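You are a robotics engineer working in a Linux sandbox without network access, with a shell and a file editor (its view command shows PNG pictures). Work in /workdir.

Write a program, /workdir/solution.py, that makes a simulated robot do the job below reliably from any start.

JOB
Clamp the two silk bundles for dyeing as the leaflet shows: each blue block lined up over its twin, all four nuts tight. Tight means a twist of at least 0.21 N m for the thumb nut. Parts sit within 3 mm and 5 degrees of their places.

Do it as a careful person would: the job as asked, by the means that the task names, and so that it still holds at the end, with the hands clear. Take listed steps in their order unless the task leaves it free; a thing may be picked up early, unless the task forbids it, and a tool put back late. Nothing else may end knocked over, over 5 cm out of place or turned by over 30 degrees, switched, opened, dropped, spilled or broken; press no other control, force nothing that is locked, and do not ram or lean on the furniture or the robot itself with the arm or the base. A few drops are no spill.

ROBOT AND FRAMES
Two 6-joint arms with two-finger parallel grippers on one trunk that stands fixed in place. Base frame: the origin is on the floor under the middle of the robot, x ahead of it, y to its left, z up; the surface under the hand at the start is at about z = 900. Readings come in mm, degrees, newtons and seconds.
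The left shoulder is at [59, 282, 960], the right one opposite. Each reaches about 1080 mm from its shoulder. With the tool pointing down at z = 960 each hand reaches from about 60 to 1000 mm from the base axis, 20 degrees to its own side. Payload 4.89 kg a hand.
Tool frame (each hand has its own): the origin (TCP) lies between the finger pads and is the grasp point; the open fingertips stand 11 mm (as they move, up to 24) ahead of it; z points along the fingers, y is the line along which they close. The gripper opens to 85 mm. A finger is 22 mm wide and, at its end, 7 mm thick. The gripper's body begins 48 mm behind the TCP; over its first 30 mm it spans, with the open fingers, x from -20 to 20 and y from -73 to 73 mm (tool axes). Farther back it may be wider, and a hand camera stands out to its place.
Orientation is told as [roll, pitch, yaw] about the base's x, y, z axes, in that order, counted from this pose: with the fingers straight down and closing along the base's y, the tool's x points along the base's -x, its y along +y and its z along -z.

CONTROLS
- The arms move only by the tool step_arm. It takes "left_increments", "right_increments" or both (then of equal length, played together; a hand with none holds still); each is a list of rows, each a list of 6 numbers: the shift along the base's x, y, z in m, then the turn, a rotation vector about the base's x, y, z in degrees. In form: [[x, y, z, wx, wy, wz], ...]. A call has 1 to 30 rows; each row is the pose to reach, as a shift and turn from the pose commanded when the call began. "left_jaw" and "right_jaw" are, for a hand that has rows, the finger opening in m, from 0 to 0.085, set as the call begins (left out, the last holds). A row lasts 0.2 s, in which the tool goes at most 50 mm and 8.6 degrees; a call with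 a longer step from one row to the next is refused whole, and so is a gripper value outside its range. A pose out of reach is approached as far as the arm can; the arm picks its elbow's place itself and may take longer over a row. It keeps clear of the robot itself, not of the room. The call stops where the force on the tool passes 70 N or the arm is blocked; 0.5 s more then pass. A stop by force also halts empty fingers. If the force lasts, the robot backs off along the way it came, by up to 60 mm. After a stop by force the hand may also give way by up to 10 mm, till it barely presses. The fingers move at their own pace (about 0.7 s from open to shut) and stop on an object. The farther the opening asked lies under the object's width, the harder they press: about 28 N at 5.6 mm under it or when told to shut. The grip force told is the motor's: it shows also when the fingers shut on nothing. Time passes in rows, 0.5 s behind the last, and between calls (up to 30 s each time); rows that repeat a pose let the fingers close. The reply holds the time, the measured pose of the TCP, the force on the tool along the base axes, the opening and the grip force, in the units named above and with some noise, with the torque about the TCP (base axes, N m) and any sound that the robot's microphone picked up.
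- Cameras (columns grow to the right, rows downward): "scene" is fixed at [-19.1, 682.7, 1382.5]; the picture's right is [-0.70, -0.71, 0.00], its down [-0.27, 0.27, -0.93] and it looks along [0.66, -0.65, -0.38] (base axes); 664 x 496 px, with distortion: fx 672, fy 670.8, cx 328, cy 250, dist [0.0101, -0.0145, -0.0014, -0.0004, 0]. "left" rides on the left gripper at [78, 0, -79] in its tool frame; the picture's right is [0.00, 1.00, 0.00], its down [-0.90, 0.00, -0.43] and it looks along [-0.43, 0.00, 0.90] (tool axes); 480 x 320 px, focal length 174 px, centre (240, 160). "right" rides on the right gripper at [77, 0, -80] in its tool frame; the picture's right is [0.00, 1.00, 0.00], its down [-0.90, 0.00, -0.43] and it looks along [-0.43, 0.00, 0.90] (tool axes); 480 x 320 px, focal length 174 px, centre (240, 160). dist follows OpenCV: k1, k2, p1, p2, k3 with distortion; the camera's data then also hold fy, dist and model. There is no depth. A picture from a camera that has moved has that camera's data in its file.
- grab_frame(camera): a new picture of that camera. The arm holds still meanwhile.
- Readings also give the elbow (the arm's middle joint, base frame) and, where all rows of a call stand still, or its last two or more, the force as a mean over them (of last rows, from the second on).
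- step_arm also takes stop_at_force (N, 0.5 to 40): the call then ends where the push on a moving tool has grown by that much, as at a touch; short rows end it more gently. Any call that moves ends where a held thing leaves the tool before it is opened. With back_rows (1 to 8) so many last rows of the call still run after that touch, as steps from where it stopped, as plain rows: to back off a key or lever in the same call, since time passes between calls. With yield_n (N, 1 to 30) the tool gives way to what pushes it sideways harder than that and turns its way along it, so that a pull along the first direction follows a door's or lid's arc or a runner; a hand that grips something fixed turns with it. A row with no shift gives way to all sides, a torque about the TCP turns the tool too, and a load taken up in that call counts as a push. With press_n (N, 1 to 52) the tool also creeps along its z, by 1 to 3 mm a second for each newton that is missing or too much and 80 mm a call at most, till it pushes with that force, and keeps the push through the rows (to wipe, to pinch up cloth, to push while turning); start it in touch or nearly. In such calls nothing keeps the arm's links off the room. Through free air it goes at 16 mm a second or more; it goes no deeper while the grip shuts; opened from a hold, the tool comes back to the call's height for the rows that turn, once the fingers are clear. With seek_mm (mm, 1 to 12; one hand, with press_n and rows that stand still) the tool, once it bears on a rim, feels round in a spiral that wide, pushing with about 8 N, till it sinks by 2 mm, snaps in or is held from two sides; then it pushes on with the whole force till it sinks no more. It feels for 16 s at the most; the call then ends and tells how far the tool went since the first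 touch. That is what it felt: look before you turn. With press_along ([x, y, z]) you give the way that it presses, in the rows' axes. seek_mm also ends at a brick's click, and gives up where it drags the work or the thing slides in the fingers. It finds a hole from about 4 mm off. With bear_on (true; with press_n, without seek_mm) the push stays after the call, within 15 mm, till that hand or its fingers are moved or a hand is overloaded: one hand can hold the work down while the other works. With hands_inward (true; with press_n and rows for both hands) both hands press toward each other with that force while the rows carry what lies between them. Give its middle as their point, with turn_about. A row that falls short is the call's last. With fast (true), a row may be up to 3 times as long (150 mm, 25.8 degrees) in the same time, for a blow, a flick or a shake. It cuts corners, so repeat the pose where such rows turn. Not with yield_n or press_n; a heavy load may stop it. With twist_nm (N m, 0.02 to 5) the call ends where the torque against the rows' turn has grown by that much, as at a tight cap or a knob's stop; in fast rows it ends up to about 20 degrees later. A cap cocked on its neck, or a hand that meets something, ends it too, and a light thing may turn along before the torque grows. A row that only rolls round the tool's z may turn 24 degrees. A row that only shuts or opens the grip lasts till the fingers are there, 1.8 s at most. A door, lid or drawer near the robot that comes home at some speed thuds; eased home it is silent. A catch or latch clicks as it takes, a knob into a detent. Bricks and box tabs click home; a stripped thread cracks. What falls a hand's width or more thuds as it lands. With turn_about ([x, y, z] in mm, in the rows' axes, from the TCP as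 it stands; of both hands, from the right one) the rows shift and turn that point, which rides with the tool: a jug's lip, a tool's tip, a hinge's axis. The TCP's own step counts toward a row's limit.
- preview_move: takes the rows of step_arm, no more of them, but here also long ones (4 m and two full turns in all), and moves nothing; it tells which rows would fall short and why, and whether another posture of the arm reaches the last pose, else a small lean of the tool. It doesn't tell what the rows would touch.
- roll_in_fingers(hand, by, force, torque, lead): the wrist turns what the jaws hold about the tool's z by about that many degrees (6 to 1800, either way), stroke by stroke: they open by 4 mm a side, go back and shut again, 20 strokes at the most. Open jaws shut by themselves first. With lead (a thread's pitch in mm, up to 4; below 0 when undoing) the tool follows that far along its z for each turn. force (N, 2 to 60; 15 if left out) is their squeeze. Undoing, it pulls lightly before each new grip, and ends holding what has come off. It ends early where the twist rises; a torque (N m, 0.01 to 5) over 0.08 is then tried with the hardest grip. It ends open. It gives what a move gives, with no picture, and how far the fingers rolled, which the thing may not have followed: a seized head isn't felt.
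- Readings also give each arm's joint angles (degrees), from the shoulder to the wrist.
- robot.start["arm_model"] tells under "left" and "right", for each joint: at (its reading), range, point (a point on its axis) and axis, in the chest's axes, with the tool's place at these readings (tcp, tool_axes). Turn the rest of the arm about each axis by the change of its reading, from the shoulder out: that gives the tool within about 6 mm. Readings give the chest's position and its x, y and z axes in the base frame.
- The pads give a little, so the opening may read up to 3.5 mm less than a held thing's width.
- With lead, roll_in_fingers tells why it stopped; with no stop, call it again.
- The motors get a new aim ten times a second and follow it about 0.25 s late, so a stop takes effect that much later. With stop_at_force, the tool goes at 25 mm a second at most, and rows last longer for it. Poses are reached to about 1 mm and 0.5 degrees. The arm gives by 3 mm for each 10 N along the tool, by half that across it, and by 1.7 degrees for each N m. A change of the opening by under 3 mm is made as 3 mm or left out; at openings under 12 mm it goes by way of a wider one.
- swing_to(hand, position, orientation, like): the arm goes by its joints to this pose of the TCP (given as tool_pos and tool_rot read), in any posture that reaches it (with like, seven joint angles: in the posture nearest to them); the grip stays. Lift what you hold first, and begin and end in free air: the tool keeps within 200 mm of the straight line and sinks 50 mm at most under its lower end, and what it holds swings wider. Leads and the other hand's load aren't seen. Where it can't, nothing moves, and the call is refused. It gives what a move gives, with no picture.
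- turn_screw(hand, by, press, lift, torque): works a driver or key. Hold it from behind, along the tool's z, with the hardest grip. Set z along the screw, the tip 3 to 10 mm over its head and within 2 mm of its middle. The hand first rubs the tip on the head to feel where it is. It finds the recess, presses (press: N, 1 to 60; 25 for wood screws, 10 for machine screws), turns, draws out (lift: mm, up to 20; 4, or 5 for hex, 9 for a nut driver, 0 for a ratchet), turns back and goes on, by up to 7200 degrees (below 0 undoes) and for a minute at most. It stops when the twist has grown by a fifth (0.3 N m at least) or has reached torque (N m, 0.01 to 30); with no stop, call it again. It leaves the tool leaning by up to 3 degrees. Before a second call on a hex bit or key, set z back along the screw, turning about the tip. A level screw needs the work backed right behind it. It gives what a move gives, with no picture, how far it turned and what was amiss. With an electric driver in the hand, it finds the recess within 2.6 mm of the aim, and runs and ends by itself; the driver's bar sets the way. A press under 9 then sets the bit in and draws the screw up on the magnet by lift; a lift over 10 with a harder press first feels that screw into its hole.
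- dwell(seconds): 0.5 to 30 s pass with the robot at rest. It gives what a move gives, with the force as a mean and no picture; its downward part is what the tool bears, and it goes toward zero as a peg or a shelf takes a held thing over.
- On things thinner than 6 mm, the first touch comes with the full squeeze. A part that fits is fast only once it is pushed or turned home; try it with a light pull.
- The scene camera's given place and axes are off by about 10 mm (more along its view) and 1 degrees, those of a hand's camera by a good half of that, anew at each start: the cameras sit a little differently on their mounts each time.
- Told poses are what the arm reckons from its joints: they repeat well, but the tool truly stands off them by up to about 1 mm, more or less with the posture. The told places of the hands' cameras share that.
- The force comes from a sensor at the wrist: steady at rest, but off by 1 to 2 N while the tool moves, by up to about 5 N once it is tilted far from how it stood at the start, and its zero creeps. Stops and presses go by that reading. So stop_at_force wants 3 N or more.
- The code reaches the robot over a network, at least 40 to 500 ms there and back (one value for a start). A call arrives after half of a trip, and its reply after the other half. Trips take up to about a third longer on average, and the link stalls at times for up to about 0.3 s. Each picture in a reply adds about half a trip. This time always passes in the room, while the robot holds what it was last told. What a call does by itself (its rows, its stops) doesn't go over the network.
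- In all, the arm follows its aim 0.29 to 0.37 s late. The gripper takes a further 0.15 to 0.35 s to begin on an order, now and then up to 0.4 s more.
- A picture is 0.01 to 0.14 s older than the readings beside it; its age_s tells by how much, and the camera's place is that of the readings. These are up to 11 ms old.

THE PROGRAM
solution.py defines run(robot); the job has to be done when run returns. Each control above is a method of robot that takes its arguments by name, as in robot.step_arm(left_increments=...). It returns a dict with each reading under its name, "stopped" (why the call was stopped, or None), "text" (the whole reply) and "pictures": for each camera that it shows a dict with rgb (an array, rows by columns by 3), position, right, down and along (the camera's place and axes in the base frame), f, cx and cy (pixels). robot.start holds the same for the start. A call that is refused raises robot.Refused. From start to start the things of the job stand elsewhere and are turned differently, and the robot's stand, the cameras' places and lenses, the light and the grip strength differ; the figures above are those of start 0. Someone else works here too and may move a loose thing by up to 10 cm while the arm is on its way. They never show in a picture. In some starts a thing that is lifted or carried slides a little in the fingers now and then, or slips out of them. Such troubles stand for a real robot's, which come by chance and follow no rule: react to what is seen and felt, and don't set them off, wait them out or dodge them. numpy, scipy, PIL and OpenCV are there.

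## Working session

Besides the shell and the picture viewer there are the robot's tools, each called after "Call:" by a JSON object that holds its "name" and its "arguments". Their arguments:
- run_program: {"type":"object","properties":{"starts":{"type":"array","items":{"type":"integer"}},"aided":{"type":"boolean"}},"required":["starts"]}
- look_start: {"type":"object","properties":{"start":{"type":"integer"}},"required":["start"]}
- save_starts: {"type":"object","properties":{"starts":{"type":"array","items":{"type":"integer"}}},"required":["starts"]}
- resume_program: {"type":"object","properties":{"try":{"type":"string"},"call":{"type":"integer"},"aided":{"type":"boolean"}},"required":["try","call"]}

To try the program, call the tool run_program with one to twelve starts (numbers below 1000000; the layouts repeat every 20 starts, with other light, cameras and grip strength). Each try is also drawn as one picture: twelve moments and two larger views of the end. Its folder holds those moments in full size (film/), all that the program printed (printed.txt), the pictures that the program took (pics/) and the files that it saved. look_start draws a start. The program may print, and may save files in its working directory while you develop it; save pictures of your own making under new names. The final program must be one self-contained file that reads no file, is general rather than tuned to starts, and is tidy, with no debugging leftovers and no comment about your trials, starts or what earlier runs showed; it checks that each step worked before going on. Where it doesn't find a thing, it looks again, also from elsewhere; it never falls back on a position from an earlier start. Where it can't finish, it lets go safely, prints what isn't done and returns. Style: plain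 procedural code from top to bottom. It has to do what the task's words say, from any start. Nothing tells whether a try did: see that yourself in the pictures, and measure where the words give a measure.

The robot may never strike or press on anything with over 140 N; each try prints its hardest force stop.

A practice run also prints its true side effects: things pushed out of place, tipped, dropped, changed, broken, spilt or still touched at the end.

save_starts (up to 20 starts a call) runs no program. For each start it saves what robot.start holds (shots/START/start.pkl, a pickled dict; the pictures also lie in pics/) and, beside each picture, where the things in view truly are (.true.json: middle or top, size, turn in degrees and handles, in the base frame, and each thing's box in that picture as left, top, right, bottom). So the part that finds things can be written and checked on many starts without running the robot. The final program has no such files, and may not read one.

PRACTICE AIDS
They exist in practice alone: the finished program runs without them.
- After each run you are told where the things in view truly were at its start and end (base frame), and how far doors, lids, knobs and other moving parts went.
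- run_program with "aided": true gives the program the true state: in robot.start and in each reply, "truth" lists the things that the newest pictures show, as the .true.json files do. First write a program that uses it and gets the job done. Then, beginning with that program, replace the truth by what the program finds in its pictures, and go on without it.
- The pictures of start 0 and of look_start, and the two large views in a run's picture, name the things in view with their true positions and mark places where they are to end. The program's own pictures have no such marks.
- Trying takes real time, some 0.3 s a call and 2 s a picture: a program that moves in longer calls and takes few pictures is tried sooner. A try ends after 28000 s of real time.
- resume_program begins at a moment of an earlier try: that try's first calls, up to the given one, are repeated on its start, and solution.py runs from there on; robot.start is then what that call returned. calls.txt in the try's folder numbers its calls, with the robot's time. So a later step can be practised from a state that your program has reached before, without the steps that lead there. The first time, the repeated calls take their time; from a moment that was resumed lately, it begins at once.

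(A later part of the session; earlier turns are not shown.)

```bash
cd /workdir && ls && wc -l src/*.py && cat build.sh
```

```text
__pycache__
build.sh
build_exp.sh
dev.py
drop_lib.py
ed.py
exp.py
hooks.py
lib0.py
mont.py
pics
resume_lib.py
runs
shots
solution.py
src
src_015
src_016
src_024
st0.pkl
start0
stats.py
t1.py
t10.py
t11.py
t12.py
t13.py
t14.py
t15.py
t16.py
t17.py
t18.py
t2.py
t20.py
t21.py
t22.py
t23.py
t24.py
t25.py
t26.py
t27.py
t3.py
t4.py
t5.py
t6.py
t7.py
t8.py
t9.py
v
  165 src/10_head.py
  207 src/20_vision.py
  157 src/30_search.py
  314 src/40_arm.py
  172 src/50_survey.py
  174 src/60_plan.py
  235 src/70_parts.py
  154 src/80_nuts.py
 1578 total
#!/bin/bash
cd /workdir
if [ "$1" = final ]; then cat src/*.py > solution.py; else cat src/*.py hooks.py $1 > solution.py; fi
python -m py_compile solution.py && wc -l solution.py
```

```bash
cd /workdir && cat src/10_head.py src/20_vision.py
```

```text
"""Clamp two silk bundles for dyeing.

Bundles, twin blocks, bars and nuts go on the clamp base in the leaflet's order;
then one hand holds the base down while the other tightens each pair of nuts.
Lengths are in mm and angles in degrees. A pose is a 4 x 4 matrix in the base frame.
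A part's own frame lies in the middle of its underside, with x along its long side.
"""
import cv2
import numpy as np
from scipy.spatial.transform import Rotation

HANDS = ("left", "right")
SIDE = {"left": 1, "right": -1}
OTHER = {"left": "right", "right": "left"}
TABLE = 900.0
HIGH = 1215.0  # a tool height that clears everything on the table
CARRY = 1025.0  # a tool height that carries a part over the studs
LIFT = 35.0  # how far over the table a part is carried where there is room: it clears the loose parts
ROLL_RANGE = 170.0

# The leaflet stands like a tent. Its frame lies in the middle of its front foot, with x to its back.
LEAFLET_WIDTH, LEAFLET_DEPTH, LEAFLET_RIDGE, LEAFLET_HEIGHT = 420.0, 193.0, 134.0, 265.0

# The clamp base. Its x axis points from the round block to the square one.
PLATE_TOP, LOWER_TOP, STUD_TOP = 15.0, 21.0, 73.0
STATION = 85.0
STUDS = (-135.0, -35.0, 35.0, 135.0)
PLATE = np.array([[160.0, 50.0], [-160.0, 50.0], [-160.0, -50.0], [160.0, -50.0]])

# Loose parts: colour class, length, width, height, and the turn after which each looks the same.
KINDS = {
    "white": dict(colour="white", size=(70.0, 56.0, 14.0), period=180),
    "yellow": dict(colour="yellow", size=(70.0, 56.0, 14.0), period=180),
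    "round": dict(colour="blue", size=(44.0, 44.0, 15.0), period=0),
    "square": dict(colour="blue", size=(36.0, 36.0, 15.0), period=90),
    "bar": dict(colour="wood", size=(128.0, 24.0, 12.0), period=180),
    "nut": dict(colour="dark", size=(30.0, 30.0, 16.0), period=0),
}
NUT_HUB = 5.0
NUT_OPEN, NUT_SHUT = 43.0, 20.0  # finger openings for turning a nut
BAR_TOP = 62.0
THREAD_PITCH = 1.0
# N m for the nuts in turn: all over what the job asks, the later ones for fingers that slip sooner.
TWISTS = np.linspace(0.35, 0.25, 16).round(3).tolist()

# The leaflet's steps: each part with its seat on the base (x, height of its underside, turn).
STEPS = [
    ("white", -STATION, 21.0, 0), ("yellow", STATION, 21.0, 0),
    ("round", -STATION, 35.0, 0), ("square", STATION, 35.0, 45),
    ("bar", -STATION, 50.0, 0), ("bar", STATION, 50.0, 0),
] + [("nut", stud, 67.6, 0) for stud in STUDS]
ON_STUDS = ("bar", "nut")
PALE = ("white", "yellow", "wood")  # parts that show best by their lit top face
TABLE_COLOUR = np.float32([1.22, 1.0, 0.775])  # red, green and blue, as all pictures are scaled to show it
LIT = 1.25  # how much brighter than the table such a face is, at least, outside shadows
RIVAL = {"round": "square", "square": "round"}  # parts of one colour
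SOFT = ("white", "yellow")
NEAR_BIAS = 0.6  # a part between the fingers shows this much farther from the camera than it is

# How far a thing that lies flat may be off: x, y, z in mm, then about x, y, z in degrees.
LYING = [10, 10, 0, 0, 0, 8]

# The part of the table that is searched, as a grid.
CELL = 2.0
MAP_X, MAP_Y = np.meshgrid(np.arange(340.0, 1040.0, CELL), np.arange(-640.0, 640.0, CELL))

# What the program knows while it runs.
state = {}


# ---------------------------------------------------------------- geometry

def rot(axis, degrees):
    return Rotation.from_euler(axis, degrees, degrees=True).as_matrix()


def make_pose(position, axes=np.eye(3)):
    pose = np.eye(4)
    pose[:3, :3], pose[:3, 3] = axes, position
    return pose


def flat_pose(x, y, z, yaw=0.0):
    return make_pose([x, y, z], rot("z", yaw))


def tool_pose(position, yaw=0.0, pitch=0.0, roll=0.0):
    return make_pose(position, rot("xyz", [roll, pitch, yaw]) @ np.diag([-1.0, 1.0, -1.0]))


def shifted(pose, shift):
    return make_pose(pose[:3, 3] + shift, pose[:3, :3])


def carry(pose, points):
    return np.asarray(points, float) @ pose[:3, :3].T + pose[:3, 3]


def inverse(pose):
    return make_pose(-pose[:3, :3].T @ pose[:3, 3], pose[:3, :3].T)


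def yaw_of(pose):
    return np.degrees(np.arctan2(-pose[0, 1], pose[1, 1]))


def tilt_of(pose):
    return np.degrees(np.arccos(min(1.0, abs(pose[2, 2]))))


def wrap(angle, period=360.0):
    return (angle + period / 2) % period - period / 2 if period else 0.0


def apart(a, b):
    """Horizontal distance between two poses."""
    return np.linalg.norm(a[:2, 3] - b[:2, 3])


def rectangle(length, width):
    return np.array([[1, 1], [-1, 1], [-1, -1], [1, -1]]) * [length / 2, width / 2]


def circle(radius, corners=36):
    angles = np.arange(corners) * 2 * np.pi / corners
    return radius * np.c_[np.cos(angles), np.sin(angles)]


def footprint(kind):
    length, width, _ = KINDS[kind]["size"]
    return rectangle(length, width) if KINDS[kind]["period"] else circle(length / 2)


def along_polygon(polygon, spacing):
    """Evenly spaced points on a polygon's sides (two corners make one side), each with its side's direction."""
    points, directions = [], []
    for a, b in zip(polygon, np.roll(polygon, -1, axis=0)) if len(polygon) > 2 else [polygon]:
        length = np.linalg.norm(b - a)
        count = max(1, round(length / spacing))
        points.append(a + np.outer((np.arange(count) + 0.5) / count, b - a))
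        directions.append(np.tile((b - a) / length, (count, 1)))
    return np.vstack(points), np.vstack(directions)


def at_height(points, z):
    return np.c_[points, np.broadcast_to(z, len(points))]


def prisms(kind):
    """What the cameras look for: (polygon, bottom, top, colour class) for each piece of a thing."""
    if kind == "base":
        diamond = rectangle(36, 36) @ rot("z", 45)[:2, :2]
        return [(PLATE, 0.0, PLATE_TOP, "plate"),
                (circle(22) - [STATION, 0], PLATE_TOP, LOWER_TOP, "blue"),
                (diamond + [STATION, 0], PLATE_TOP, LOWER_TOP, "blue")]
    height, colour = KINDS[kind]["size"][2], KINDS[kind]["colour"]
    if kind == "nut":
        return [(circle(14.9), NUT_HUB, height, colour), (circle(3.2, 12), height, height, "hole")]
    holes = [(circle(4, 12) + [x, 0], height, height, "hole") for x in (-50, 50) if kind == "bar"]
    return [(footprint(kind), 0.0, height, colour)] + holes


def fingertip(opening):
    """How far the fingertips stand ahead of the TCP."""
    return np.interp(opening, [0, 12, 30, 44, 56, 70, 85], [23.9, 24.2, 23.5, 22.2, 19.9, 16.6, 11.1])


# ---------------------------------------------------------------- pictures

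def make_view(hand, picture, opening):
    """A picture, its colours scaled so that the table top has a fixed colour, with its camera's data."""
    rgb = cv2.blur(picture["rgb"].astype(np.float32), (3, 3)) + 0.01
    axes = np.array([picture["right"], picture["down"], picture["along"]], float).T
    view = dict(hand=hand, opening=opening, f=picture["f"], centre=np.array([picture["cx"], picture["cy"]]) - 0.5,
                image=rgb, told=make_pose(picture["position"], Rotation.from_matrix(axes).as_matrix()))
    if hand not in state["told_mount"]:
        state["told_mount"][hand] = inverse(state["pose"][hand]) @ view["told"]
    view["mask"] = free_mask(view)
    if hand not in state["gain"]:
        state["gain"][hand] = first_gain(view)
    scaled = rgb * state["gain"][hand]
    brown = np.all(np.abs(scaled / scaled[..., 1:2] - TABLE_COLOUR) < 0.07, axis=2) & (scaled[..., 1] > 0.4)
    if brown.mean() > 0.04:
        state["gain"][hand] = TABLE_COLOUR / np.median(rgb[brown], axis=0)
    return dict(view, image=cv2.GaussianBlur(restored(picture["rgb"], state["gain"][hand]), (0, 0), 0.6))


def first_gain(view):
    """A camera's colour scale, from the reddest wide area at the table's height."""
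    pixels, _ = project(view, np.dstack([MAP_X, MAP_Y, np.full(MAP_X.shape, TABLE)])[::4, ::4])
    colours = sample(view["image"], pixels)[sample(view["mask"], pixels) > 0.99]
    by_redness = colours[np.argsort(colours[:, 0] / colours[:, 2])]
    return TABLE_COLOUR / np.median(by_redness[int(0.8 * len(colours)):], axis=0)


def restored(rgb, gain):
    """Scaled colours, with the red and green of overexposed yellow and wood estimated from their blue."""
    r, g, b = cv2.split(rgb.astype(np.float32) * gain)
    burnt = (rgb > 247) & (b < 0.96 * np.minimum(g, 255 * gain[2]))[..., None]
    g = np.where(burnt[..., 1] & (b < 1.4), np.maximum(g, np.where(b < 1.02, b / 0.5, b / 0.77)), g)
    r = np.where(burnt[..., 0] & (b < 0.86 * g), np.maximum(r, np.where(b < 0.63 * g, 1.08, 1.13) * g), r)
    return np.float32(np.dstack([r, g, b]))


def camera_of(view):
    return view["told"] @ state["mount"][view["hand"]]


def tool_of(view):
    return view["told"] @ inverse(state["told_mount"][view["hand"]])


def project(view, points):
    """Pixels and camera coordinates of points."""
    local = carry(inverse(camera_of(view)), points)
    return view["centre"] + view["f"] * local[..., :2] / np.maximum(local[..., 2:], 1.0), local


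def sample(image, pixels):
    return cv2.remap(image, pixels.astype(np.float32), None, cv2.INTER_LINEAR, borderMode=cv2.BORDER_CONSTANT)


def free_mask(view):
    """The pixels that the hand's own gripper does not cover."""
    half, tip = view["opening"] / 2, fingertip(view["opening"])
    pieces = [[(11, half, tip), (11, half + 8, tip), (11, half, tip - 38), (11, half + 14, tip - 38)],
              [(14, half + 1, tip - 38), (14, half + 26, tip - 43), (14, half + 26, tip - 58), (14, half, tip - 58)],
              [(20, half + 1, tip - 41), (20, half + 13, tip - 41), (20, 7, -66), (20, 24, -72)],
              [(20, half + 15, tip - 45), (20, half + 30, tip - 45), (20, 55, -80), (20, 76, -80)],
              [(16, 0, -48), (16, 30, -48), (32, 0, -72), (32, 40, -72)]]
    mask = np.ones(view["image"].shape[:2], np.uint8)
    for piece in pieces:
        for side in (1, -1):
            corners = np.vstack([np.multiply(piece, [1, side, 1]), np.multiply(piece, [-1, side, 1])])
            pixels, _ = project(view, carry(tool_of(view), corners))
            cv2.fillConvexPoly(mask, cv2.convexHull(np.round(pixels).astype(np.int32)), 0)
    margin = 3 if view["hand"] in state["calibrated"] else 14
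    mask = cv2.erode(mask, cv2.getStructuringElement(cv2.MORPH_ELLIPSE, (2 * margin + 1,) * 2))
    mask[:3], mask[-3:], mask[:, :3], mask[:, -3:] = 0, 0, 0, 0
    return mask.astype(np.float32)


def past_load(view):
    """The view without the pixels that a held part covers."""
    held = state["held"][view["hand"]]
    if held is None:
        return view
    length, width, height = KINDS[held["kind"]]["size"]
    corners = np.vstack([at_height(rectangle(length + 8, width + 8), z) for z in (-3, height + 3)])
    pixels, _ = project(view, carry(tool_of(view) @ held["in_hand"], corners))
    mask = cv2.fillConvexPoly(view["mask"].copy(), cv2.convexHull(np.round(pixels).astype(np.int32)), 0)
    return dict(view, mask=mask)


def is_colour(image, colour):
    """Pixels of a colour class, in any shade."""
    r, g, b = image[..., 0] + 0.01, image[..., 1] + 0.01, image[..., 2] + 0.01
    red, blue = r / g, b / g
    if colour == "blue":
        return (b > 1.3 * r) & (b > 0.3)
    if colour == "yellow":
        return (blue < 0.63) & (red < 1.17) & (g > 0.6)
    if colour in ("white", "plate"):
        return (blue > 0.86) & (blue < 1.2) & (red < 1.11) & (g > 0.7)
    if colour == "wood":
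        return (blue > 0.56) & (blue < 0.86) & (red > 1.06) & (red < 1.3) & (g > 0.7)
    if colour == "dark":
        return (g < 0.7) & (b < 1.3 * r) & ((blue > 0.86) | (g < 0.33))
    return (blue > 0.66) & (blue < 0.88) & (red > 1.1) & (red < 1.36) & (g < LIT) & (g > 0.55)


# ---------------------------------------------------------------- fitting shapes to edges

def outline(view, pose, prism):
    """Points on a prism's outline as the camera sees it: places, pixels, outward normals and weights.

    A pale part is traced along its top face. An edge counts for little where a side face
    shows beside it that could be taken for the top.
    """
    polygon, bottom, top, colour = prism
    eye = carry(inverse(pose), camera_of(view)[:3, 3])
    spacing = min(6.0, max(1.5, np.ptp(polygon, axis=0).min() / 14))
    points, directions = along_polygon(polygon, spacing)
    outward = np.c_[directions[:, 1], -directions[:, 0]]
    beyond = np.maximum(np.sum((eye[:2] - points) * outward, axis=1), 0)
    side_face = beyond * (top - bottom) * view["f"] / np.sum((eye - at_height(points, top)) ** 2, axis=1)
    doubtful = (colour in PALE) | ((colour == "plate") & (side_face < 4))
    weights = np.where(doubtful, 0.03 + 0.97 / (1 + (side_face / 0.5) ** 2), 1.0)
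    down = (beyond > 0) * (colour not in PALE) * np.where(doubtful & (side_face < 2.5), 0.5, 1.0)
    local = at_height(points, top - down * (top - bottom))
    world = carry(pose, local)
    pixels, _ = project(view, world)
    ahead, _ = project(view, carry(pose, local + at_height(directions, 0.0)))
    normals = (ahead - pixels)[:, ::-1] * [-1, 1]
    return world, pixels, normals / (np.linalg.norm(normals, axis=1, keepdims=True) + 1e-9), weights


def find_edges(view, pose, prism, reach):
    """Match a prism's outline to edges within reach pixels.

    Gives the matched points with their edge pixels, normals and weights, and how many points are in sight and in all.
    """
    world, pixels, normals, weights = outline(view, pose, prism)
    total, colour = len(world), prism[3]
    steps = np.arange(-reach - 2.5, reach + 2.6, 0.5)
    rays = pixels[:, None] + steps[:, None] * normals[:, None]
    free = sample(view["mask"], rays) > 0.99
    seen = free[:, len(steps) // 2] & (project(view, world)[1][:, 2] > 20)
    profile = sample(view["image"], rays)
    slope = profile[:, 2:] - profile[:, :-2]
    strength = np.linalg.norm(slope, axis=2)
    inside, outside = profile[:, :-10], profile[:, 10:]
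    if colour == "hole":
        fits = ((outside - inside).sum(axis=2) > 0.1) & (inside[..., 1] < 0.75 * outside[..., 1])
    elif colour in PALE:
        lit = np.clip(0.8 * np.median(profile[seen, 0, 1]), 1.0, LIT) if seen.any() else LIT
        onto_plate = is_colour(outside, "white") & (outside[..., 1] > LIT) & (colour != "white")
        fits = is_colour(inside, colour) & (inside[..., 1] > lit) & ((slope[:, 4:-4].sum(axis=2) < 0) | onto_plate)
    else:
        fits = is_colour(inside, colour) & ~is_colour(outside, colour)
    before, here, after = strength[:, 3:-5], strength[:, 4:-4], strength[:, 5:-3]
    peak = (here >= before) & (here > after) & (here > 0.035) & fits & free[:, 5:-5]
    merit = peak * np.sqrt(here) * np.exp(-0.5 * (steps[5:-5] / reach) ** 2)
    rows, best = np.arange(total), merit.argmax(axis=1)
    before, here, after = before[rows, best], here[rows, best], after[rows, best]
    offset = steps[5:-5][best] + 0.25 * (after - before) / np.maximum(2 * here - before - after, 1e-6)
    found = seen & (merit[rows, best] > 0)
    return (world[found], (pixels + offset[:, None] * normals)[found], normals[found], weights[found]), seen.sum(), total


def nudge(step):
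    """The pose of a small shift (mm) and turn (radians)."""
    return make_pose(step[:3], Rotation.from_rotvec(step[3:]).as_matrix())


def fit_shape(views, pieces, pose, spread, reaches=(6, 4, 2.5, 2, 1.5), calibrate=False):
    """Fit a thing's pose to its edges in the views.

    spread tells how far the pose may be off in the thing's own axes (mm, degrees; 0 holds it).
    With calibrate, the camera's seat on the hand is fitted too. Gives the pose, the share of
    the outline in sight that lies on edges, and the share of the outline that is in sight.
    """
    hand = views[0]["hand"]
    sigma = np.r_[spread[:3], np.radians(spread[3:]), 0.25, np.array([8, 8, 8, 0.02, 0.02, 0.02]) * calibrate]
    scaled = np.zeros(13)
    support = sight = 0.0
    for reach in reaches:
        matches, trust, seen, total = [], [], 0, 0
        for view in views:
            for prism in pieces:
                (world, pixels, normals, weights), n_seen, n_total = find_edges(view, pose, prism, reach)
                matches.append((view, carry(inverse(pose), world), pixels, normals, prism[3] != "hole"))
                trust, seen, total = np.r_[trust, weights], seen + n_seen, total + n_total
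        for _ in range(3):
            rows, errors = [], []
            for view, points, pixels, normals, outer in matches:
                placed, local = project(view, carry(pose, points))
                ray = -np.sum(normals * local[:, :2], axis=1) / local[:, 2]
                by_camera = np.c_[normals, ray] * view["f"] / local[:, 2:]
                by_part = by_camera @ camera_of(view)[:3, :3].T @ pose[:3, :3]
                rows.append(np.c_[by_part, np.cross(points, by_part), np.full(len(points), 1.0 * outer),
                                  -by_camera, -np.cross(local, by_camera)])
                errors.append(np.sum((pixels - placed) * normals, axis=1) - outer * scaled[6] * sigma[6])
            rows, errors = np.vstack(rows) * sigma, np.concatenate(errors)
            weights = 4 * trust / (1 + (errors / (0.25 * reach)) ** 2) ** 2
            step = np.linalg.solve((rows.T * weights) @ rows + np.eye(13), rows.T @ (weights * errors) - scaled)
            scaled += step
            pose = pose @ nudge(step[:6] * sigma[:6])
            if calibrate:
                state["mount"][hand] = state["mount"][hand] @ nudge(step[7:] * sigma[7:])
        support, sight = np.sum(np.abs(errors) < 0.9) / max(seen, 1), seen / total
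    return pose, support, sight
```

```bash
cd /workdir && cat src/30_search.py src/40_arm.py
```

```text
# ---------------------------------------------------------------- searching the table

def table_map(views, colour, z):
    """Seen from above on the plane z: how much of each cell has the colour, and whether it is in sight."""
    points = np.dstack([MAP_X, MAP_Y, np.full(MAP_X.shape, z)])
    coloured, weights = np.zeros(MAP_X.shape, np.float32), np.zeros(MAP_X.shape, np.float32)
    for view in views:
        pixels, local = project(view, points)
        weight = sample(view["mask"], pixels) * (local[..., 2] > 20) * (300 / np.linalg.norm(local, axis=2)) ** 4
        shows = is_colour(view["image"], colour) & (view["image"][..., 1] > LIT * (colour == "wood"))
        coloured += weight * sample(shows.astype(np.float32), pixels)
        weights += weight
    return coloured / (weights + 1e-9), (weights > 0.005).astype(np.float32)


def stencils(polygon, yaw):
    """A band inside and a ring outside a turned polygon, as filters for the table map."""
    size = int(min(np.linalg.norm(polygon, axis=1).max(), 170) / CELL) + 9
    shape = np.zeros((2 * size + 1,) * 2, np.uint8)
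    corners = polygon @ rot("z", yaw)[:2, :2].T / CELL + size
    cv2.fillPoly(shape, [np.round(corners * 16).astype(np.int32)], 1, shift=4)
    inner, outer = (CELL * cv2.distanceTransform(part, cv2.DIST_L2, 5) for part in (shape, 1 - shape))
    band, ring = (inner > 3) & (inner < 18), (outer > 5) & (outer < 13)
    return [part.astype(np.float32) / part.sum() for part in (band, ring)]


def candidates(views, polygon, colour, z, yaws, allowed=True, count=6, least_sight=0.4):
    """The places where a patch of this colour and shape stands out best, as (score, pose on the table)."""
    coloured, seen = table_map(views, colour, z)
    best, best_yaw = np.zeros(seen.shape), np.zeros(seen.shape)
    for yaw in yaws:
        (inside, inside_seen), (outside, outside_seen) = (
            [cv2.filter2D(layer, -1, stencil, borderType=cv2.BORDER_CONSTANT) for layer in (coloured * seen, seen)]
            for stencil in stencils(polygon, yaw))
        sight = np.minimum(inside_seen, outside_seen)
        score = (inside / (inside_seen + 0.05) - outside / (outside_seen + 0.05)) * (sight > least_sight) * allowed
        best_yaw[score > best] = yaw
        best = np.maximum(best, score)
    found = []
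    while len(found) < count and best.max() > 0.3:
        cell = np.unravel_index(best.argmax(), best.shape)
        found.append((best[cell], flat_pose(MAP_X[cell], MAP_Y[cell], TABLE, best_yaw[cell])))
        best[covered(polygon, found[-1][1], 8)] = 0
    return found


def covered(polygon, pose, margin):
    """The cells of the table map that lie within margin of a thing's bounding rectangle."""
    local = carry(inverse(pose), np.dstack([MAP_X, MAP_Y, np.full(MAP_X.shape, pose[2, 3])]))[..., :2]
    return np.all((local > polygon.min(axis=0) - margin) & (local < polygon.max(axis=0) + margin), axis=2)


def on_map(layer, points):
    """A layer of the table map, read at these points."""
    cells = (np.asarray(points)[None, :, :2] - [MAP_X[0, 0], MAP_Y[0, 0]]) / CELL
    return cv2.remap(layer, np.float32(cells), None, cv2.INTER_LINEAR, borderMode=cv2.BORDER_REPLICATE)[0]


def over_plate(pose):
    return np.all(np.abs(carry(inverse(state["base"]), pose[:3, 3])[:2]) < PLATE[0])


def spot_base(view):
    """The bare base in one picture, with the share of its outline that fits, or None."""
    best, best_merit = None, 0.0
    for _, guess in candidates([view], PLATE, "white", TABLE + 10, range(0, 180, 5), count=3):
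        for flip in (0, 180):
            pose, support, sight = fit_shape([view], prisms("base"), guess @ flat_pose(0, 0, 0, flip),
                                             [15, 15, 10, 2, 2, 6], (6, 5, 4, 3, 2, 1.5))
            _, blocks, blocks_sight = fit_shape([view], prisms("base")[1:], pose, [1, 1, 0, 0, 0, 0], (2, 1.5))
            if support > 0.6 and blocks > 0.5 and blocks_sight > 0.3 and (support + blocks) * sight > best_merit:
                best, best_merit = pose, (support + blocks) * sight
    return best, best_merit


def nearest_views(views, pose, count):
    """The views that show a place from nearest."""
    ranked = []
    for view in views:
        pixels, local = project(view, carry(pose, at_height(circle(20, 8), 12.0)))
        if local[:, 2].min() > 20 and sample(view["mask"], pixels[None]).mean() > 0.7:
            ranked.append((np.linalg.norm(local[0]), view))
    return [view for _, view in sorted(ranked, key=lambda entry: entry[0])[:count]]


def spot_leaflet(views):
    """The leaflet, found by the front corner that is nearer to the base, on either side of it; or None."""
    foot = rectangle(LEAFLET_DEPTH, LEAFLET_WIDTH) + [LEAFLET_DEPTH / 2, 0]
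    found = []
    for side in (1, -1):
        allowed = ((MAP_Y - state["base"][1, 3]) * side > 170) & (np.abs(MAP_X - state["base"][0, 3]) < 200)
        found += [(score, pose @ flat_pose(0, side * LEAFLET_WIDTH / 2, 0), nearest_views(views, pose, 3))
                  for score, pose in candidates(views, foot + [0, side * LEAFLET_WIDTH / 2], "white", TABLE,
                                                range(-15, 16, 3), allowed, count=1)]
    score, pose, showing = max(found + [(0, None, [])], key=lambda entry: entry[0])
    if score < 0.6 or not showing:
        return None
    return fit_shape(showing, [(foot, 0.0, 0.5, "plate")], pose, [6, 6, 0, 0, 0, 3], (4, 3, 2))[0]


def turn_spread(kind, degrees):
    return degrees if KINDS[kind]["period"] else 0


def fit_part(views, kind, pose, reaches=(5, 3.5, 2.5, 2, 1.5)):
    """Fit a part that lies flat; gives its pose and how well it fits, from 0 to 1."""
    spread = LYING[:5] + [turn_spread(kind, LYING[5])]
    pose, support, sight = fit_shape(views, prisms(kind)[:1], pose, spread, reaches)
    return pose, support * min(1.0, sight / 0.6)


def can_lie(kind, pose):
    """True unless a part at this pose would stand on edge or reach into the table or the plate."""
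    rim = carry(inverse(state["base"]) @ pose, at_height(along_polygon(footprint(kind), 4)[0], 0))
    ground = PLATE_TOP * np.all(np.abs(rim[:, :2]) < PLATE[0] - 3, axis=1)
    return tilt_of(pose) < 45 and np.all(rim[:, 2] > ground - 7)


def spot_parts(views, kind, allowed):
    """All parts of a kind that lie on the allowed cells of the table, as (fit, pose), the best first."""
    spec, found = KINDS[kind], []
    yaws = range(0, spec["period"] or 1, 6 if kind == "bar" else 15)
    for _, guess in candidates(views, footprint(kind), spec["colour"], TABLE + 10, yaws, allowed, 7 if kind == "nut" else 4):
        showing = nearest_views(views, guess, 3)
        if showing:
            pose, fit = fit_part(showing, kind, guess)
            if kind in RIVAL and max(fit_part(showing, RIVAL[kind], guess @ flat_pose(0, 0, 0, yaw))[1]
                                     for yaw in (0, 30, 60)) > fit:
                continue
            least = 0.6 if apart(pose, state["base"]) < 450 else 0.75
            if fit > least and can_lie(kind, pose) and all(apart(pose, other) > 20 for _, other in found):
                found.append((fit, pose))
    return sorted(found, key=lambda entry: -entry[0])


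def fit_askew(views, kind, place, taken):
    """Fit a part that lies near a place, at any height and tilt, but not at a taken pose; gives its pose and fit."""
    spread = [12, 12, 12, 12, 12, turn_spread(kind, 15)]
    fits = [(flat_pose(place[0, 3] + dx, place[1, 3] + dy, TABLE + z, yaw), 0.0)
            for dx, dy in [(0, 0), *circle(18, 6), *circle(36, 10), *circle(54, 14)] for z in (5, 20, 35)
            for yaw in range(0, KINDS[kind]["period"] or 1, 30) if len(views) > 1]
    for count, reaches in ((len(fits), (16, 12, 8, 5)), (25, (6, 4, 2.5, 2, 1.5)), (5, (3, 2, 1.5))):
        fitted = [fit_shape(views, prisms(kind)[:1], pose, spread, reaches) for pose, _ in fits[:count]]
        fits = sorted([(pose, support * min(1.0, sight / 0.6)) for pose, support, sight in fitted
                       if can_lie(kind, pose) and all(np.linalg.norm((other - pose)[:3, 3]) > 10 for other in taken)],
                      key=lambda entry: -entry[1])
    return fits[0] if fits else (None, 0.0)


def open_table():
    """The cells of the table map beside the base and the leaflet."""
    allowed = ~covered(PLATE, state["base"], 4)
    if state["leaflet"] is not None:
        allowed &= ~covered(surface("leaflet")[:, :2], state["leaflet"], 4)
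    return allowed


# ---------------------------------------------------------------- reach and room

def arm_links(hand, pose, stretch=0.0):
    """The arm's links for a tool pose, as (end, end, radius), and the wrist's roll; None out of reach."""
    side, along = SIDE[hand], pose[:3, 2]
    shoulder = np.array([60.0, 420.0 * side, 960.0])
    wrist = pose[:3, 3] - 242 * along
    x, y = (wrist - shoulder)[:2]
    if np.hypot(x, y) < 250:
        return None
    azimuth = np.arctan2(y, x) + side * np.arcsin(134 / np.hypot(x, y))
    forward = np.array([np.cos(azimuth), np.sin(azimuth), 0.0])
    outboard = side * np.cross([0, 0, 1], forward)
    neck = side * np.cross(along, outboard)
    neck /= np.linalg.norm(neck)
    bend = wrist - 100 * neck
    ahead, up = (bend - shoulder) @ forward, bend[2] - shoulder[2]
    span = np.hypot(ahead, up)
    if span > 803 + stretch:
        return None
    rise = np.arctan2(up, ahead) + np.arccos((425 ** 2 + span ** 2 - 392 ** 2) / (2 * 425 * span))
    elbow = shoulder + 425 * (np.cos(rise) * forward + [0, 0, np.sin(rise)])
    links = [(wrist + 90 * along, wrist - 20 * along, 48), (wrist, bend - 15 * neck, 48),
             (bend - 20 * outboard, bend + 145 * outboard, 52), (bend + 127 * outboard, elbow, 48)]
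    return links, np.degrees(np.arctan2(neck @ pose[:3, 1], -neck @ pose[:3, 0]))


def in_reach(hand, pose, stretch=0.0):
    arm = arm_links(hand, pose, stretch)
    return arm is not None and abs(arm[1]) < ROLL_RANGE + stretch / 2


def hand_boxes(opening):
    """Boxes (low corner, high corner) in the tool frame that hold the fingers, the body and the camera."""
    half, tip = opening / 2, fingertip(opening)
    finger = [[(-11, half, tip - 16), (11, half + 9, tip)], [(-11, half, tip - 38), (11, half + 14, tip - 16)],
              [(-20, 0, -50), (20, half + 30, tip - 39)]]
    body = [[(-20, -73, -95), (20, 73, -48)], [(-38, -42, -160), (38, 42, -68)],
            [(55, -20, -102), (100, 20, -58)], [(30, -20, -135), (85, 20, -85)], [(-65, -22, -118), (-30, 22, -72)]]
    return np.concatenate([finger, np.sort(np.multiply(finger, [1, -1, 1]), axis=1), body])


def top_face(polygon, z):
    """Points on and along a level face."""
    low, high = polygon.min(axis=0), polygon.max(axis=0)
    grid = np.mgrid[low[0]:high[0]:6, low[1]:high[1]:6].reshape(2, -1).T
    inside = [cv2.pointPolygonTest(np.float32(polygon), tuple(point), False) > 0 for point in grid]
    return at_height(np.vstack([along_polygon(polygon, 3)[0], polygon, grid[inside]]), z)


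def surface(kind):
    """The points by which a thing is known as an obstacle, in its own frame."""
    if kind not in state["surfaces"]:
        if kind == "base":
            studs = [at_height(circle(3, 6) + [stud, 0], z) for stud in STUDS for z in np.arange(STUD_TOP, 15, -6)]
            points = np.vstack([top_face(polygon, top) for polygon, _, top, _ in prisms(kind)] + studs)
        elif kind == "leaflet":
            depth, width = np.mgrid[0:LEAFLET_DEPTH + 1:4, -LEAFLET_WIDTH / 2:LEAFLET_WIDTH / 2 + 1:10].reshape(2, -1)
            points = np.c_[depth, width, np.interp(depth, [0, LEAFLET_RIDGE, LEAFLET_DEPTH], [0, LEAFLET_HEIGHT, 0])]
        else:
            points = top_face(footprint(kind), KINDS[kind]["size"][2])
        state["surfaces"][kind] = points
    return state["surfaces"][kind]


def obstacles(without=None):
    """Points (x, y, z, margin) on all known things but one."""
    things = [(part["kind"], pose_of(part), 1.5) for part in state["parts"] if part is not without]
    things += [("base", state["base"], 1.5), ("leaflet", state["leaflet"], state["leaflet_margin"])]
    return np.vstack([np.zeros((0, 4))] + [at_height(carry(pose, surface(kind)), margin)
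                                           for kind, pose, margin in things if pose is not None])


def box_distance(points, boxes):
    gaps = np.maximum(boxes[:, 0] - points[:, None], points[:, None] - boxes[:, 1])
    return (np.linalg.norm(np.maximum(gaps, 0), axis=2) + np.minimum(gaps.max(axis=2), 0)).min(axis=1)


def room(hand, pose, opening, points, load=None, stretch=0.0):
    """The least room round the hand, its load (kind, pose in the tool frame) and the arm, up to 20 mm."""
    if not in_reach(hand, pose, stretch):
        return -1000.0
    least = min(20.0, carry(pose, [[100, 20, -58], [100, -20, -58]])[:, 2].min() - TABLE)  # the camera's corners
    local = carry(inverse(pose), points[:, :3])
    near = (np.abs(local[:, 0]) < 130) & (np.abs(local[:, 1]) < 110) & (local[:, 2] < 80)
    if near.any():
        least = min(least, np.min(box_distance(local[near], hand_boxes(opening)) - points[near, 3]))
        if load:
            box = np.multiply(KINDS[load[0]]["size"], [[[-0.5, -0.5, 0], [0.5, 0.5, 1]]])
            least = min(least, np.min(box_distance(carry(inverse(load[1]), local[near]), box) - points[near, 3]))
    high = points[points[:, 2] > TABLE + 85]
    for a, b, radius in arm_links(hand, pose, stretch)[0] if len(high) else []:
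        share = np.clip((high[:, :3] - a) @ (b - a) / np.sum((b - a) ** 2), 0, 1)
        least = min(least, np.min(np.linalg.norm(high[:, :3] - a - np.outer(share, b - a), axis=1) - radius - high[:, 3]))
    return least


# ---------------------------------------------------------------- moving

def reading(hand, name):
    return state["reply"][f"{hand}_{name}"]


def measured(hand):
    roll, pitch, yaw = reading(hand, "tool_rot")
    return tool_pose(reading(hand, "tool_pos"), yaw, pitch, roll)


def play(hand, rows, jaw=None, **options):
    """Send rows of (shift in mm, turn in degrees) and keep track of the commanded pose. True if they ran through."""
    rows, start = np.array(rows, float), state["pose"][hand]
    options[hand + "_increments"] = (rows / [1000, 1000, 1000, 1, 1, 1]).tolist()
    if jaw is not None:
        options[hand + "_jaw"] = jaw / 1000
        state["jaw"][hand] = jaw
    state["reply"] = state["robot"].step_arm(**options)
    turned = Rotation.from_rotvec(rows[-1, 3:], degrees=True).as_matrix() @ start[:3, :3]
    state["pose"][hand] = make_pose(start[:3, 3] + rows[-1, :3], turned)
    if state["reply"]["stopped"] or "press_n" in options:
        state["pose"][hand] = measured(hand)
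    return not state["reply"]["stopped"]


def follow(hand, poses, jaw=None, **options):
    """Run the hand through the poses. True if it wasn't stopped."""
    for first in range(0, len(poses), 21):
        start = state["pose"][hand]
        rows = [np.r_[pose[:3, 3] - start[:3, 3], Rotation.from_matrix(pose[:3, :3] @ start[:3, :3].T).as_rotvec(degrees=True)]
                for pose in poses[first:first + 21]]
        if not play(hand, rows, jaw, **options):
            return False
    return True


def coordinates(hand, pose):
    """A tool pose as x, y, z, yaw, pitch, roll, with the yaw counted the way the wrist can turn."""
    roll, pitch, yaw = Rotation.from_matrix(pose[:3, :3] @ np.diag([-1.0, 1.0, -1.0])).as_euler("xyz", degrees=True)
    heading = np.degrees(np.arctan2(pose[1, 3] - 420 * SIDE[hand], pose[0, 3] - 60)) + 13 * SIDE[hand]
    return np.r_[pose[:3, 3], heading + wrap(yaw - heading), pitch, roll]


def line(hand, start, goal, step=36.0):
    """Poses, a row apart, on the straight way from start to goal."""
    a, b = coordinates(hand, start), coordinates(hand, goal)
    count = int(max(np.linalg.norm(b[:3] - a[:3]) / step, np.linalg.norm(b[3:] - a[3:]) / 7.5)) + 1
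    return [tool_pose(c[:3], *c[3:]) for c in np.linspace(a, b, count + 1)[1:]]


def move(hand, goal, jaw=None, step=36.0, **options):
    """Go straight to a pose. True if the hand wasn't stopped."""
    return follow(hand, line(hand, state["pose"][hand], goal, step) + [goal], jaw, **options)


def set_jaw(hand, opening):
    """Open or shut the fingers where the hand stands; gives the opening they come to."""
    play(hand, np.zeros((2, 6)), opening)
    for _ in range(4):
        before = reading(hand, "width")
        if abs(before - opening) < 1.0:
            break
        play(hand, np.zeros((1, 6)))
        if abs(reading(hand, "width") - before) < 0.4:
            break
    return reading(hand, "width")


def at_level(pose, z):
    return shifted(pose, [0, 0, z - pose[2, 3]])


def above(hand, pose, z):
    """The pose raised to a height, and drawn in toward the shoulder as far as reach demands."""
    inward = np.r_[np.array([60, 420 * SIDE[hand]]) - pose[:2, 3], 0]
    raised = [shifted(at_level(pose, max(z, pose[2, 3])), inward * share) for share in np.arange(0, 0.3, 0.01)]
    return next((option for option in raised if in_reach(hand, option)), raised[0])


def routes(hand, start, goal):
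    """Lists of poses by way of which the hand may go from start to goal, the shortest first."""
    level = max(start[2, 3], goal[2, 3], CARRY)
    up, down = above(hand, start, level), above(hand, goal, level)
    if min(start[2, 3], goal[2, 3]) >= CARRY - 1 or apart(start, goal) < 15 or state["held"][hand]:
        yield []
    yield [up, down]
    yield [up, make_pose(down[:3, 3], up[:3, :3]), down]
    yield [up, make_pose(up[:3, 3], down[:3, :3]), down]
    yaws = [coordinates(hand, pose)[3] for pose in (up, down)]
    for z in (level + 15, level + 80):
        for x in (min(start[0, 3], goal[0, 3]) - 40, 580, 480):
            for y in ((start[1, 3] + goal[1, 3]) / 4, start[1, 3], goal[1, 3]):
                turn = [make_pose([x, y, z], pose[:3, :3]) for pose in (up, down)]
                yield [up, *turn, down]
                yield [up, tool_pose([x, y, z], np.mean(yaws)), down]
                yield [up, *(tool_pose([x, y, z], yaw) for yaw in yaws), down]
                yield turn
    yield [above(hand, start, HIGH), above(hand, goal, HIGH)]


def hazard_map(kind):
    """For each cell of the table map: how badly a part would land if it slipped out there."""
    ground = np.where(state["bare"], 0.0, 20.0)
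    ground[covered(PLATE, state["base"], 10)] = 5.0
    for part in state["parts"]:
        if part.get("pose") is not None:
            ground[covered(footprint(part["kind"]), part["pose"], 0)] = 8.0
    return np.float32(1 + cv2.blur(ground, (int(KINDS[kind]["size"][1] / CELL) + 10,) * 2))


def low_routes(hand, start, goal):
    """Routes that keep the held part just over the table and come to the base from its side, the safest first."""
    part, base = state["held"][hand], state["base"]
    hazard, beside = hazard_map(part["kind"]), PLATE[0, 1] + KINDS[part["kind"]]["size"][1] / 2 + 5
    a, b = coordinates(hand, start), coordinates(hand, goal)
    b[2] += TABLE + LIFT - (goal @ part["in_hand"])[2, 3]
    first, last = (carry(inverse(base), pose[:3, 3])[:2] for pose in (start, goal))
    paths = []
    for side in (1, -1):
        end = [last[0], side * beside] if over_plate(goal) else last
        for lane in side * (beside + np.array([0, 15, 35, 60, 85])):
            for x in np.linspace(first[0], last[0], 3):
                path = carry(base, at_height([first, [x, lane], [last[0], lane], end], 0))[:, :2]
                lengths = np.r_[0, np.cumsum(np.linalg.norm(np.diff(path, axis=0), axis=1) + 0.1)]
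                trace = np.array([np.interp(np.arange(0, lengths[-1], 5), lengths, column) for column in path.T]).T
                paths.append((on_map(hazard, trace).sum(), path, lengths / lengths[-1]))
    for _, path, shares in sorted(paths, key=lambda entry: entry[0]):
        for turned in (shares, np.zeros(4), np.ones(4)):
            stops = [tool_pose([*point, max(a[2], b[2])], *(a + share * (b - a))[3:]) for point, share in zip(path, turned)]
            yield stops + [tool_pose([*path[-1], max(b[2], goal[2, 3])], *b[3:])]


def find_way(hand, goal, options, jaw=None):
    """The stops of the first of these routes that has enough room, or else of the roomiest."""
    start, points, held = state["pose"][hand], obstacles(), state["held"][hand]
    opening, load = max(state["jaw"][hand], jaw or 0), held and (held["kind"], held["in_hand"])
    enough = max(-3.0, min(6.0, *(room(hand, pose, opening, points, load) - 0.5 for pose in (start, goal))))
    best, best_room = None, -4.0
    for route in options:
        stops, least = [start] + route + [goal], np.inf
        for pose in (pose for a, b in zip(stops, stops[1:]) for pose in line(hand, a, b, 15)):
            least = min(least, room(hand, pose, opening, points, load, 8))
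            if least <= best_room:
                break
        else:
            best, best_room = stops, least
        if best_room > enough:
            break
    if best is None:
        raise RuntimeError(f"the {hand} hand has no free way")
    return best


def go_by(hand, stops, jaw=None):
    """Go through free air from stop to stop. False if a held part got away."""
    legs = [(a, b) for a, b in zip(stops, stops[1:]) if not np.allclose(a, b, atol=0.01)] or [(stops[0], stops[-1])]
    arrived = follow(hand, [pose for a, b in legs for pose in line(hand, a, b) + [b]], jaw)
    if state["held"][hand] and not still_held(hand):
        return False
    if not arrived:
        raise RuntimeError(f"the {hand} hand was stopped on its way: {state['reply']['stopped']}")
    off = inverse(state["pose"][hand]) @ measured(hand)
    if np.linalg.norm(off[:3, 3]) > 1.3 or Rotation.from_matrix(off[:3, :3]).magnitude() > np.radians(0.7):
        state["pose"][hand] = measured(hand)
    return True


def travel(hand, goal, jaw=None):
    """Go to a pose by a free way. False if a held part got away."""
    return go_by(hand, find_way(hand, goal, routes(hand, state["pose"][hand], goal), jaw), jaw)


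def bring_near(hand, goal):
    """Carry the held part, low if there is room, till one straight move is left to a pose. False if it got away."""
    start, high = state["pose"][hand], above(hand, goal, CARRY)
    low = list(low_routes(hand, start, goal)) if apart(start, goal) > 30 else []
    return go_by(hand, find_way(hand, goal, low + [route + [high] for route in routes(hand, start, high)])[:-1])


def creep(hand, goal):
    """Come down to a pose in short steps, each making up for what the arm fell short in the last."""
    move(hand, shifted(goal, [0, 0, 3]))
    for height in (2, 1, 0):
        move(hand, shifted(goal, [0, 0, height]) @ inverse(measured(hand)) @ state["pose"][hand])


def lower(hand, z, force=4.0, step=2.5):
    """Feel straight down to a height. True if the hand touched something on the way."""
    return not move(hand, at_level(state["pose"][hand], z), step=step, stop_at_force=force)


def park(hand):
    rest = tool_pose([420, 470 * SIDE[hand], HIGH], 20 * SIDE[hand])
    if apart(state["pose"][hand], rest) > 10:
        travel(hand, rest)


def take_turn(hand):
    """Get the other hand out of this one's way."""
    park(OTHER[hand])


def look(hand):
    picture = state["robot"].grab_frame(camera=hand)["pictures"][hand]
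    return make_view(hand, picture, reading(hand, "width"))


def pose_of(part):
    """Where a part is: on the base it rides with the base; None in a hand or when it is lost."""
    return state["base"] @ part["on_base"] if "on_base" in part else part.get("pose")


def still_held(hand):
    return reading(hand, "width") > state["jaw"][hand] + 1.5
```

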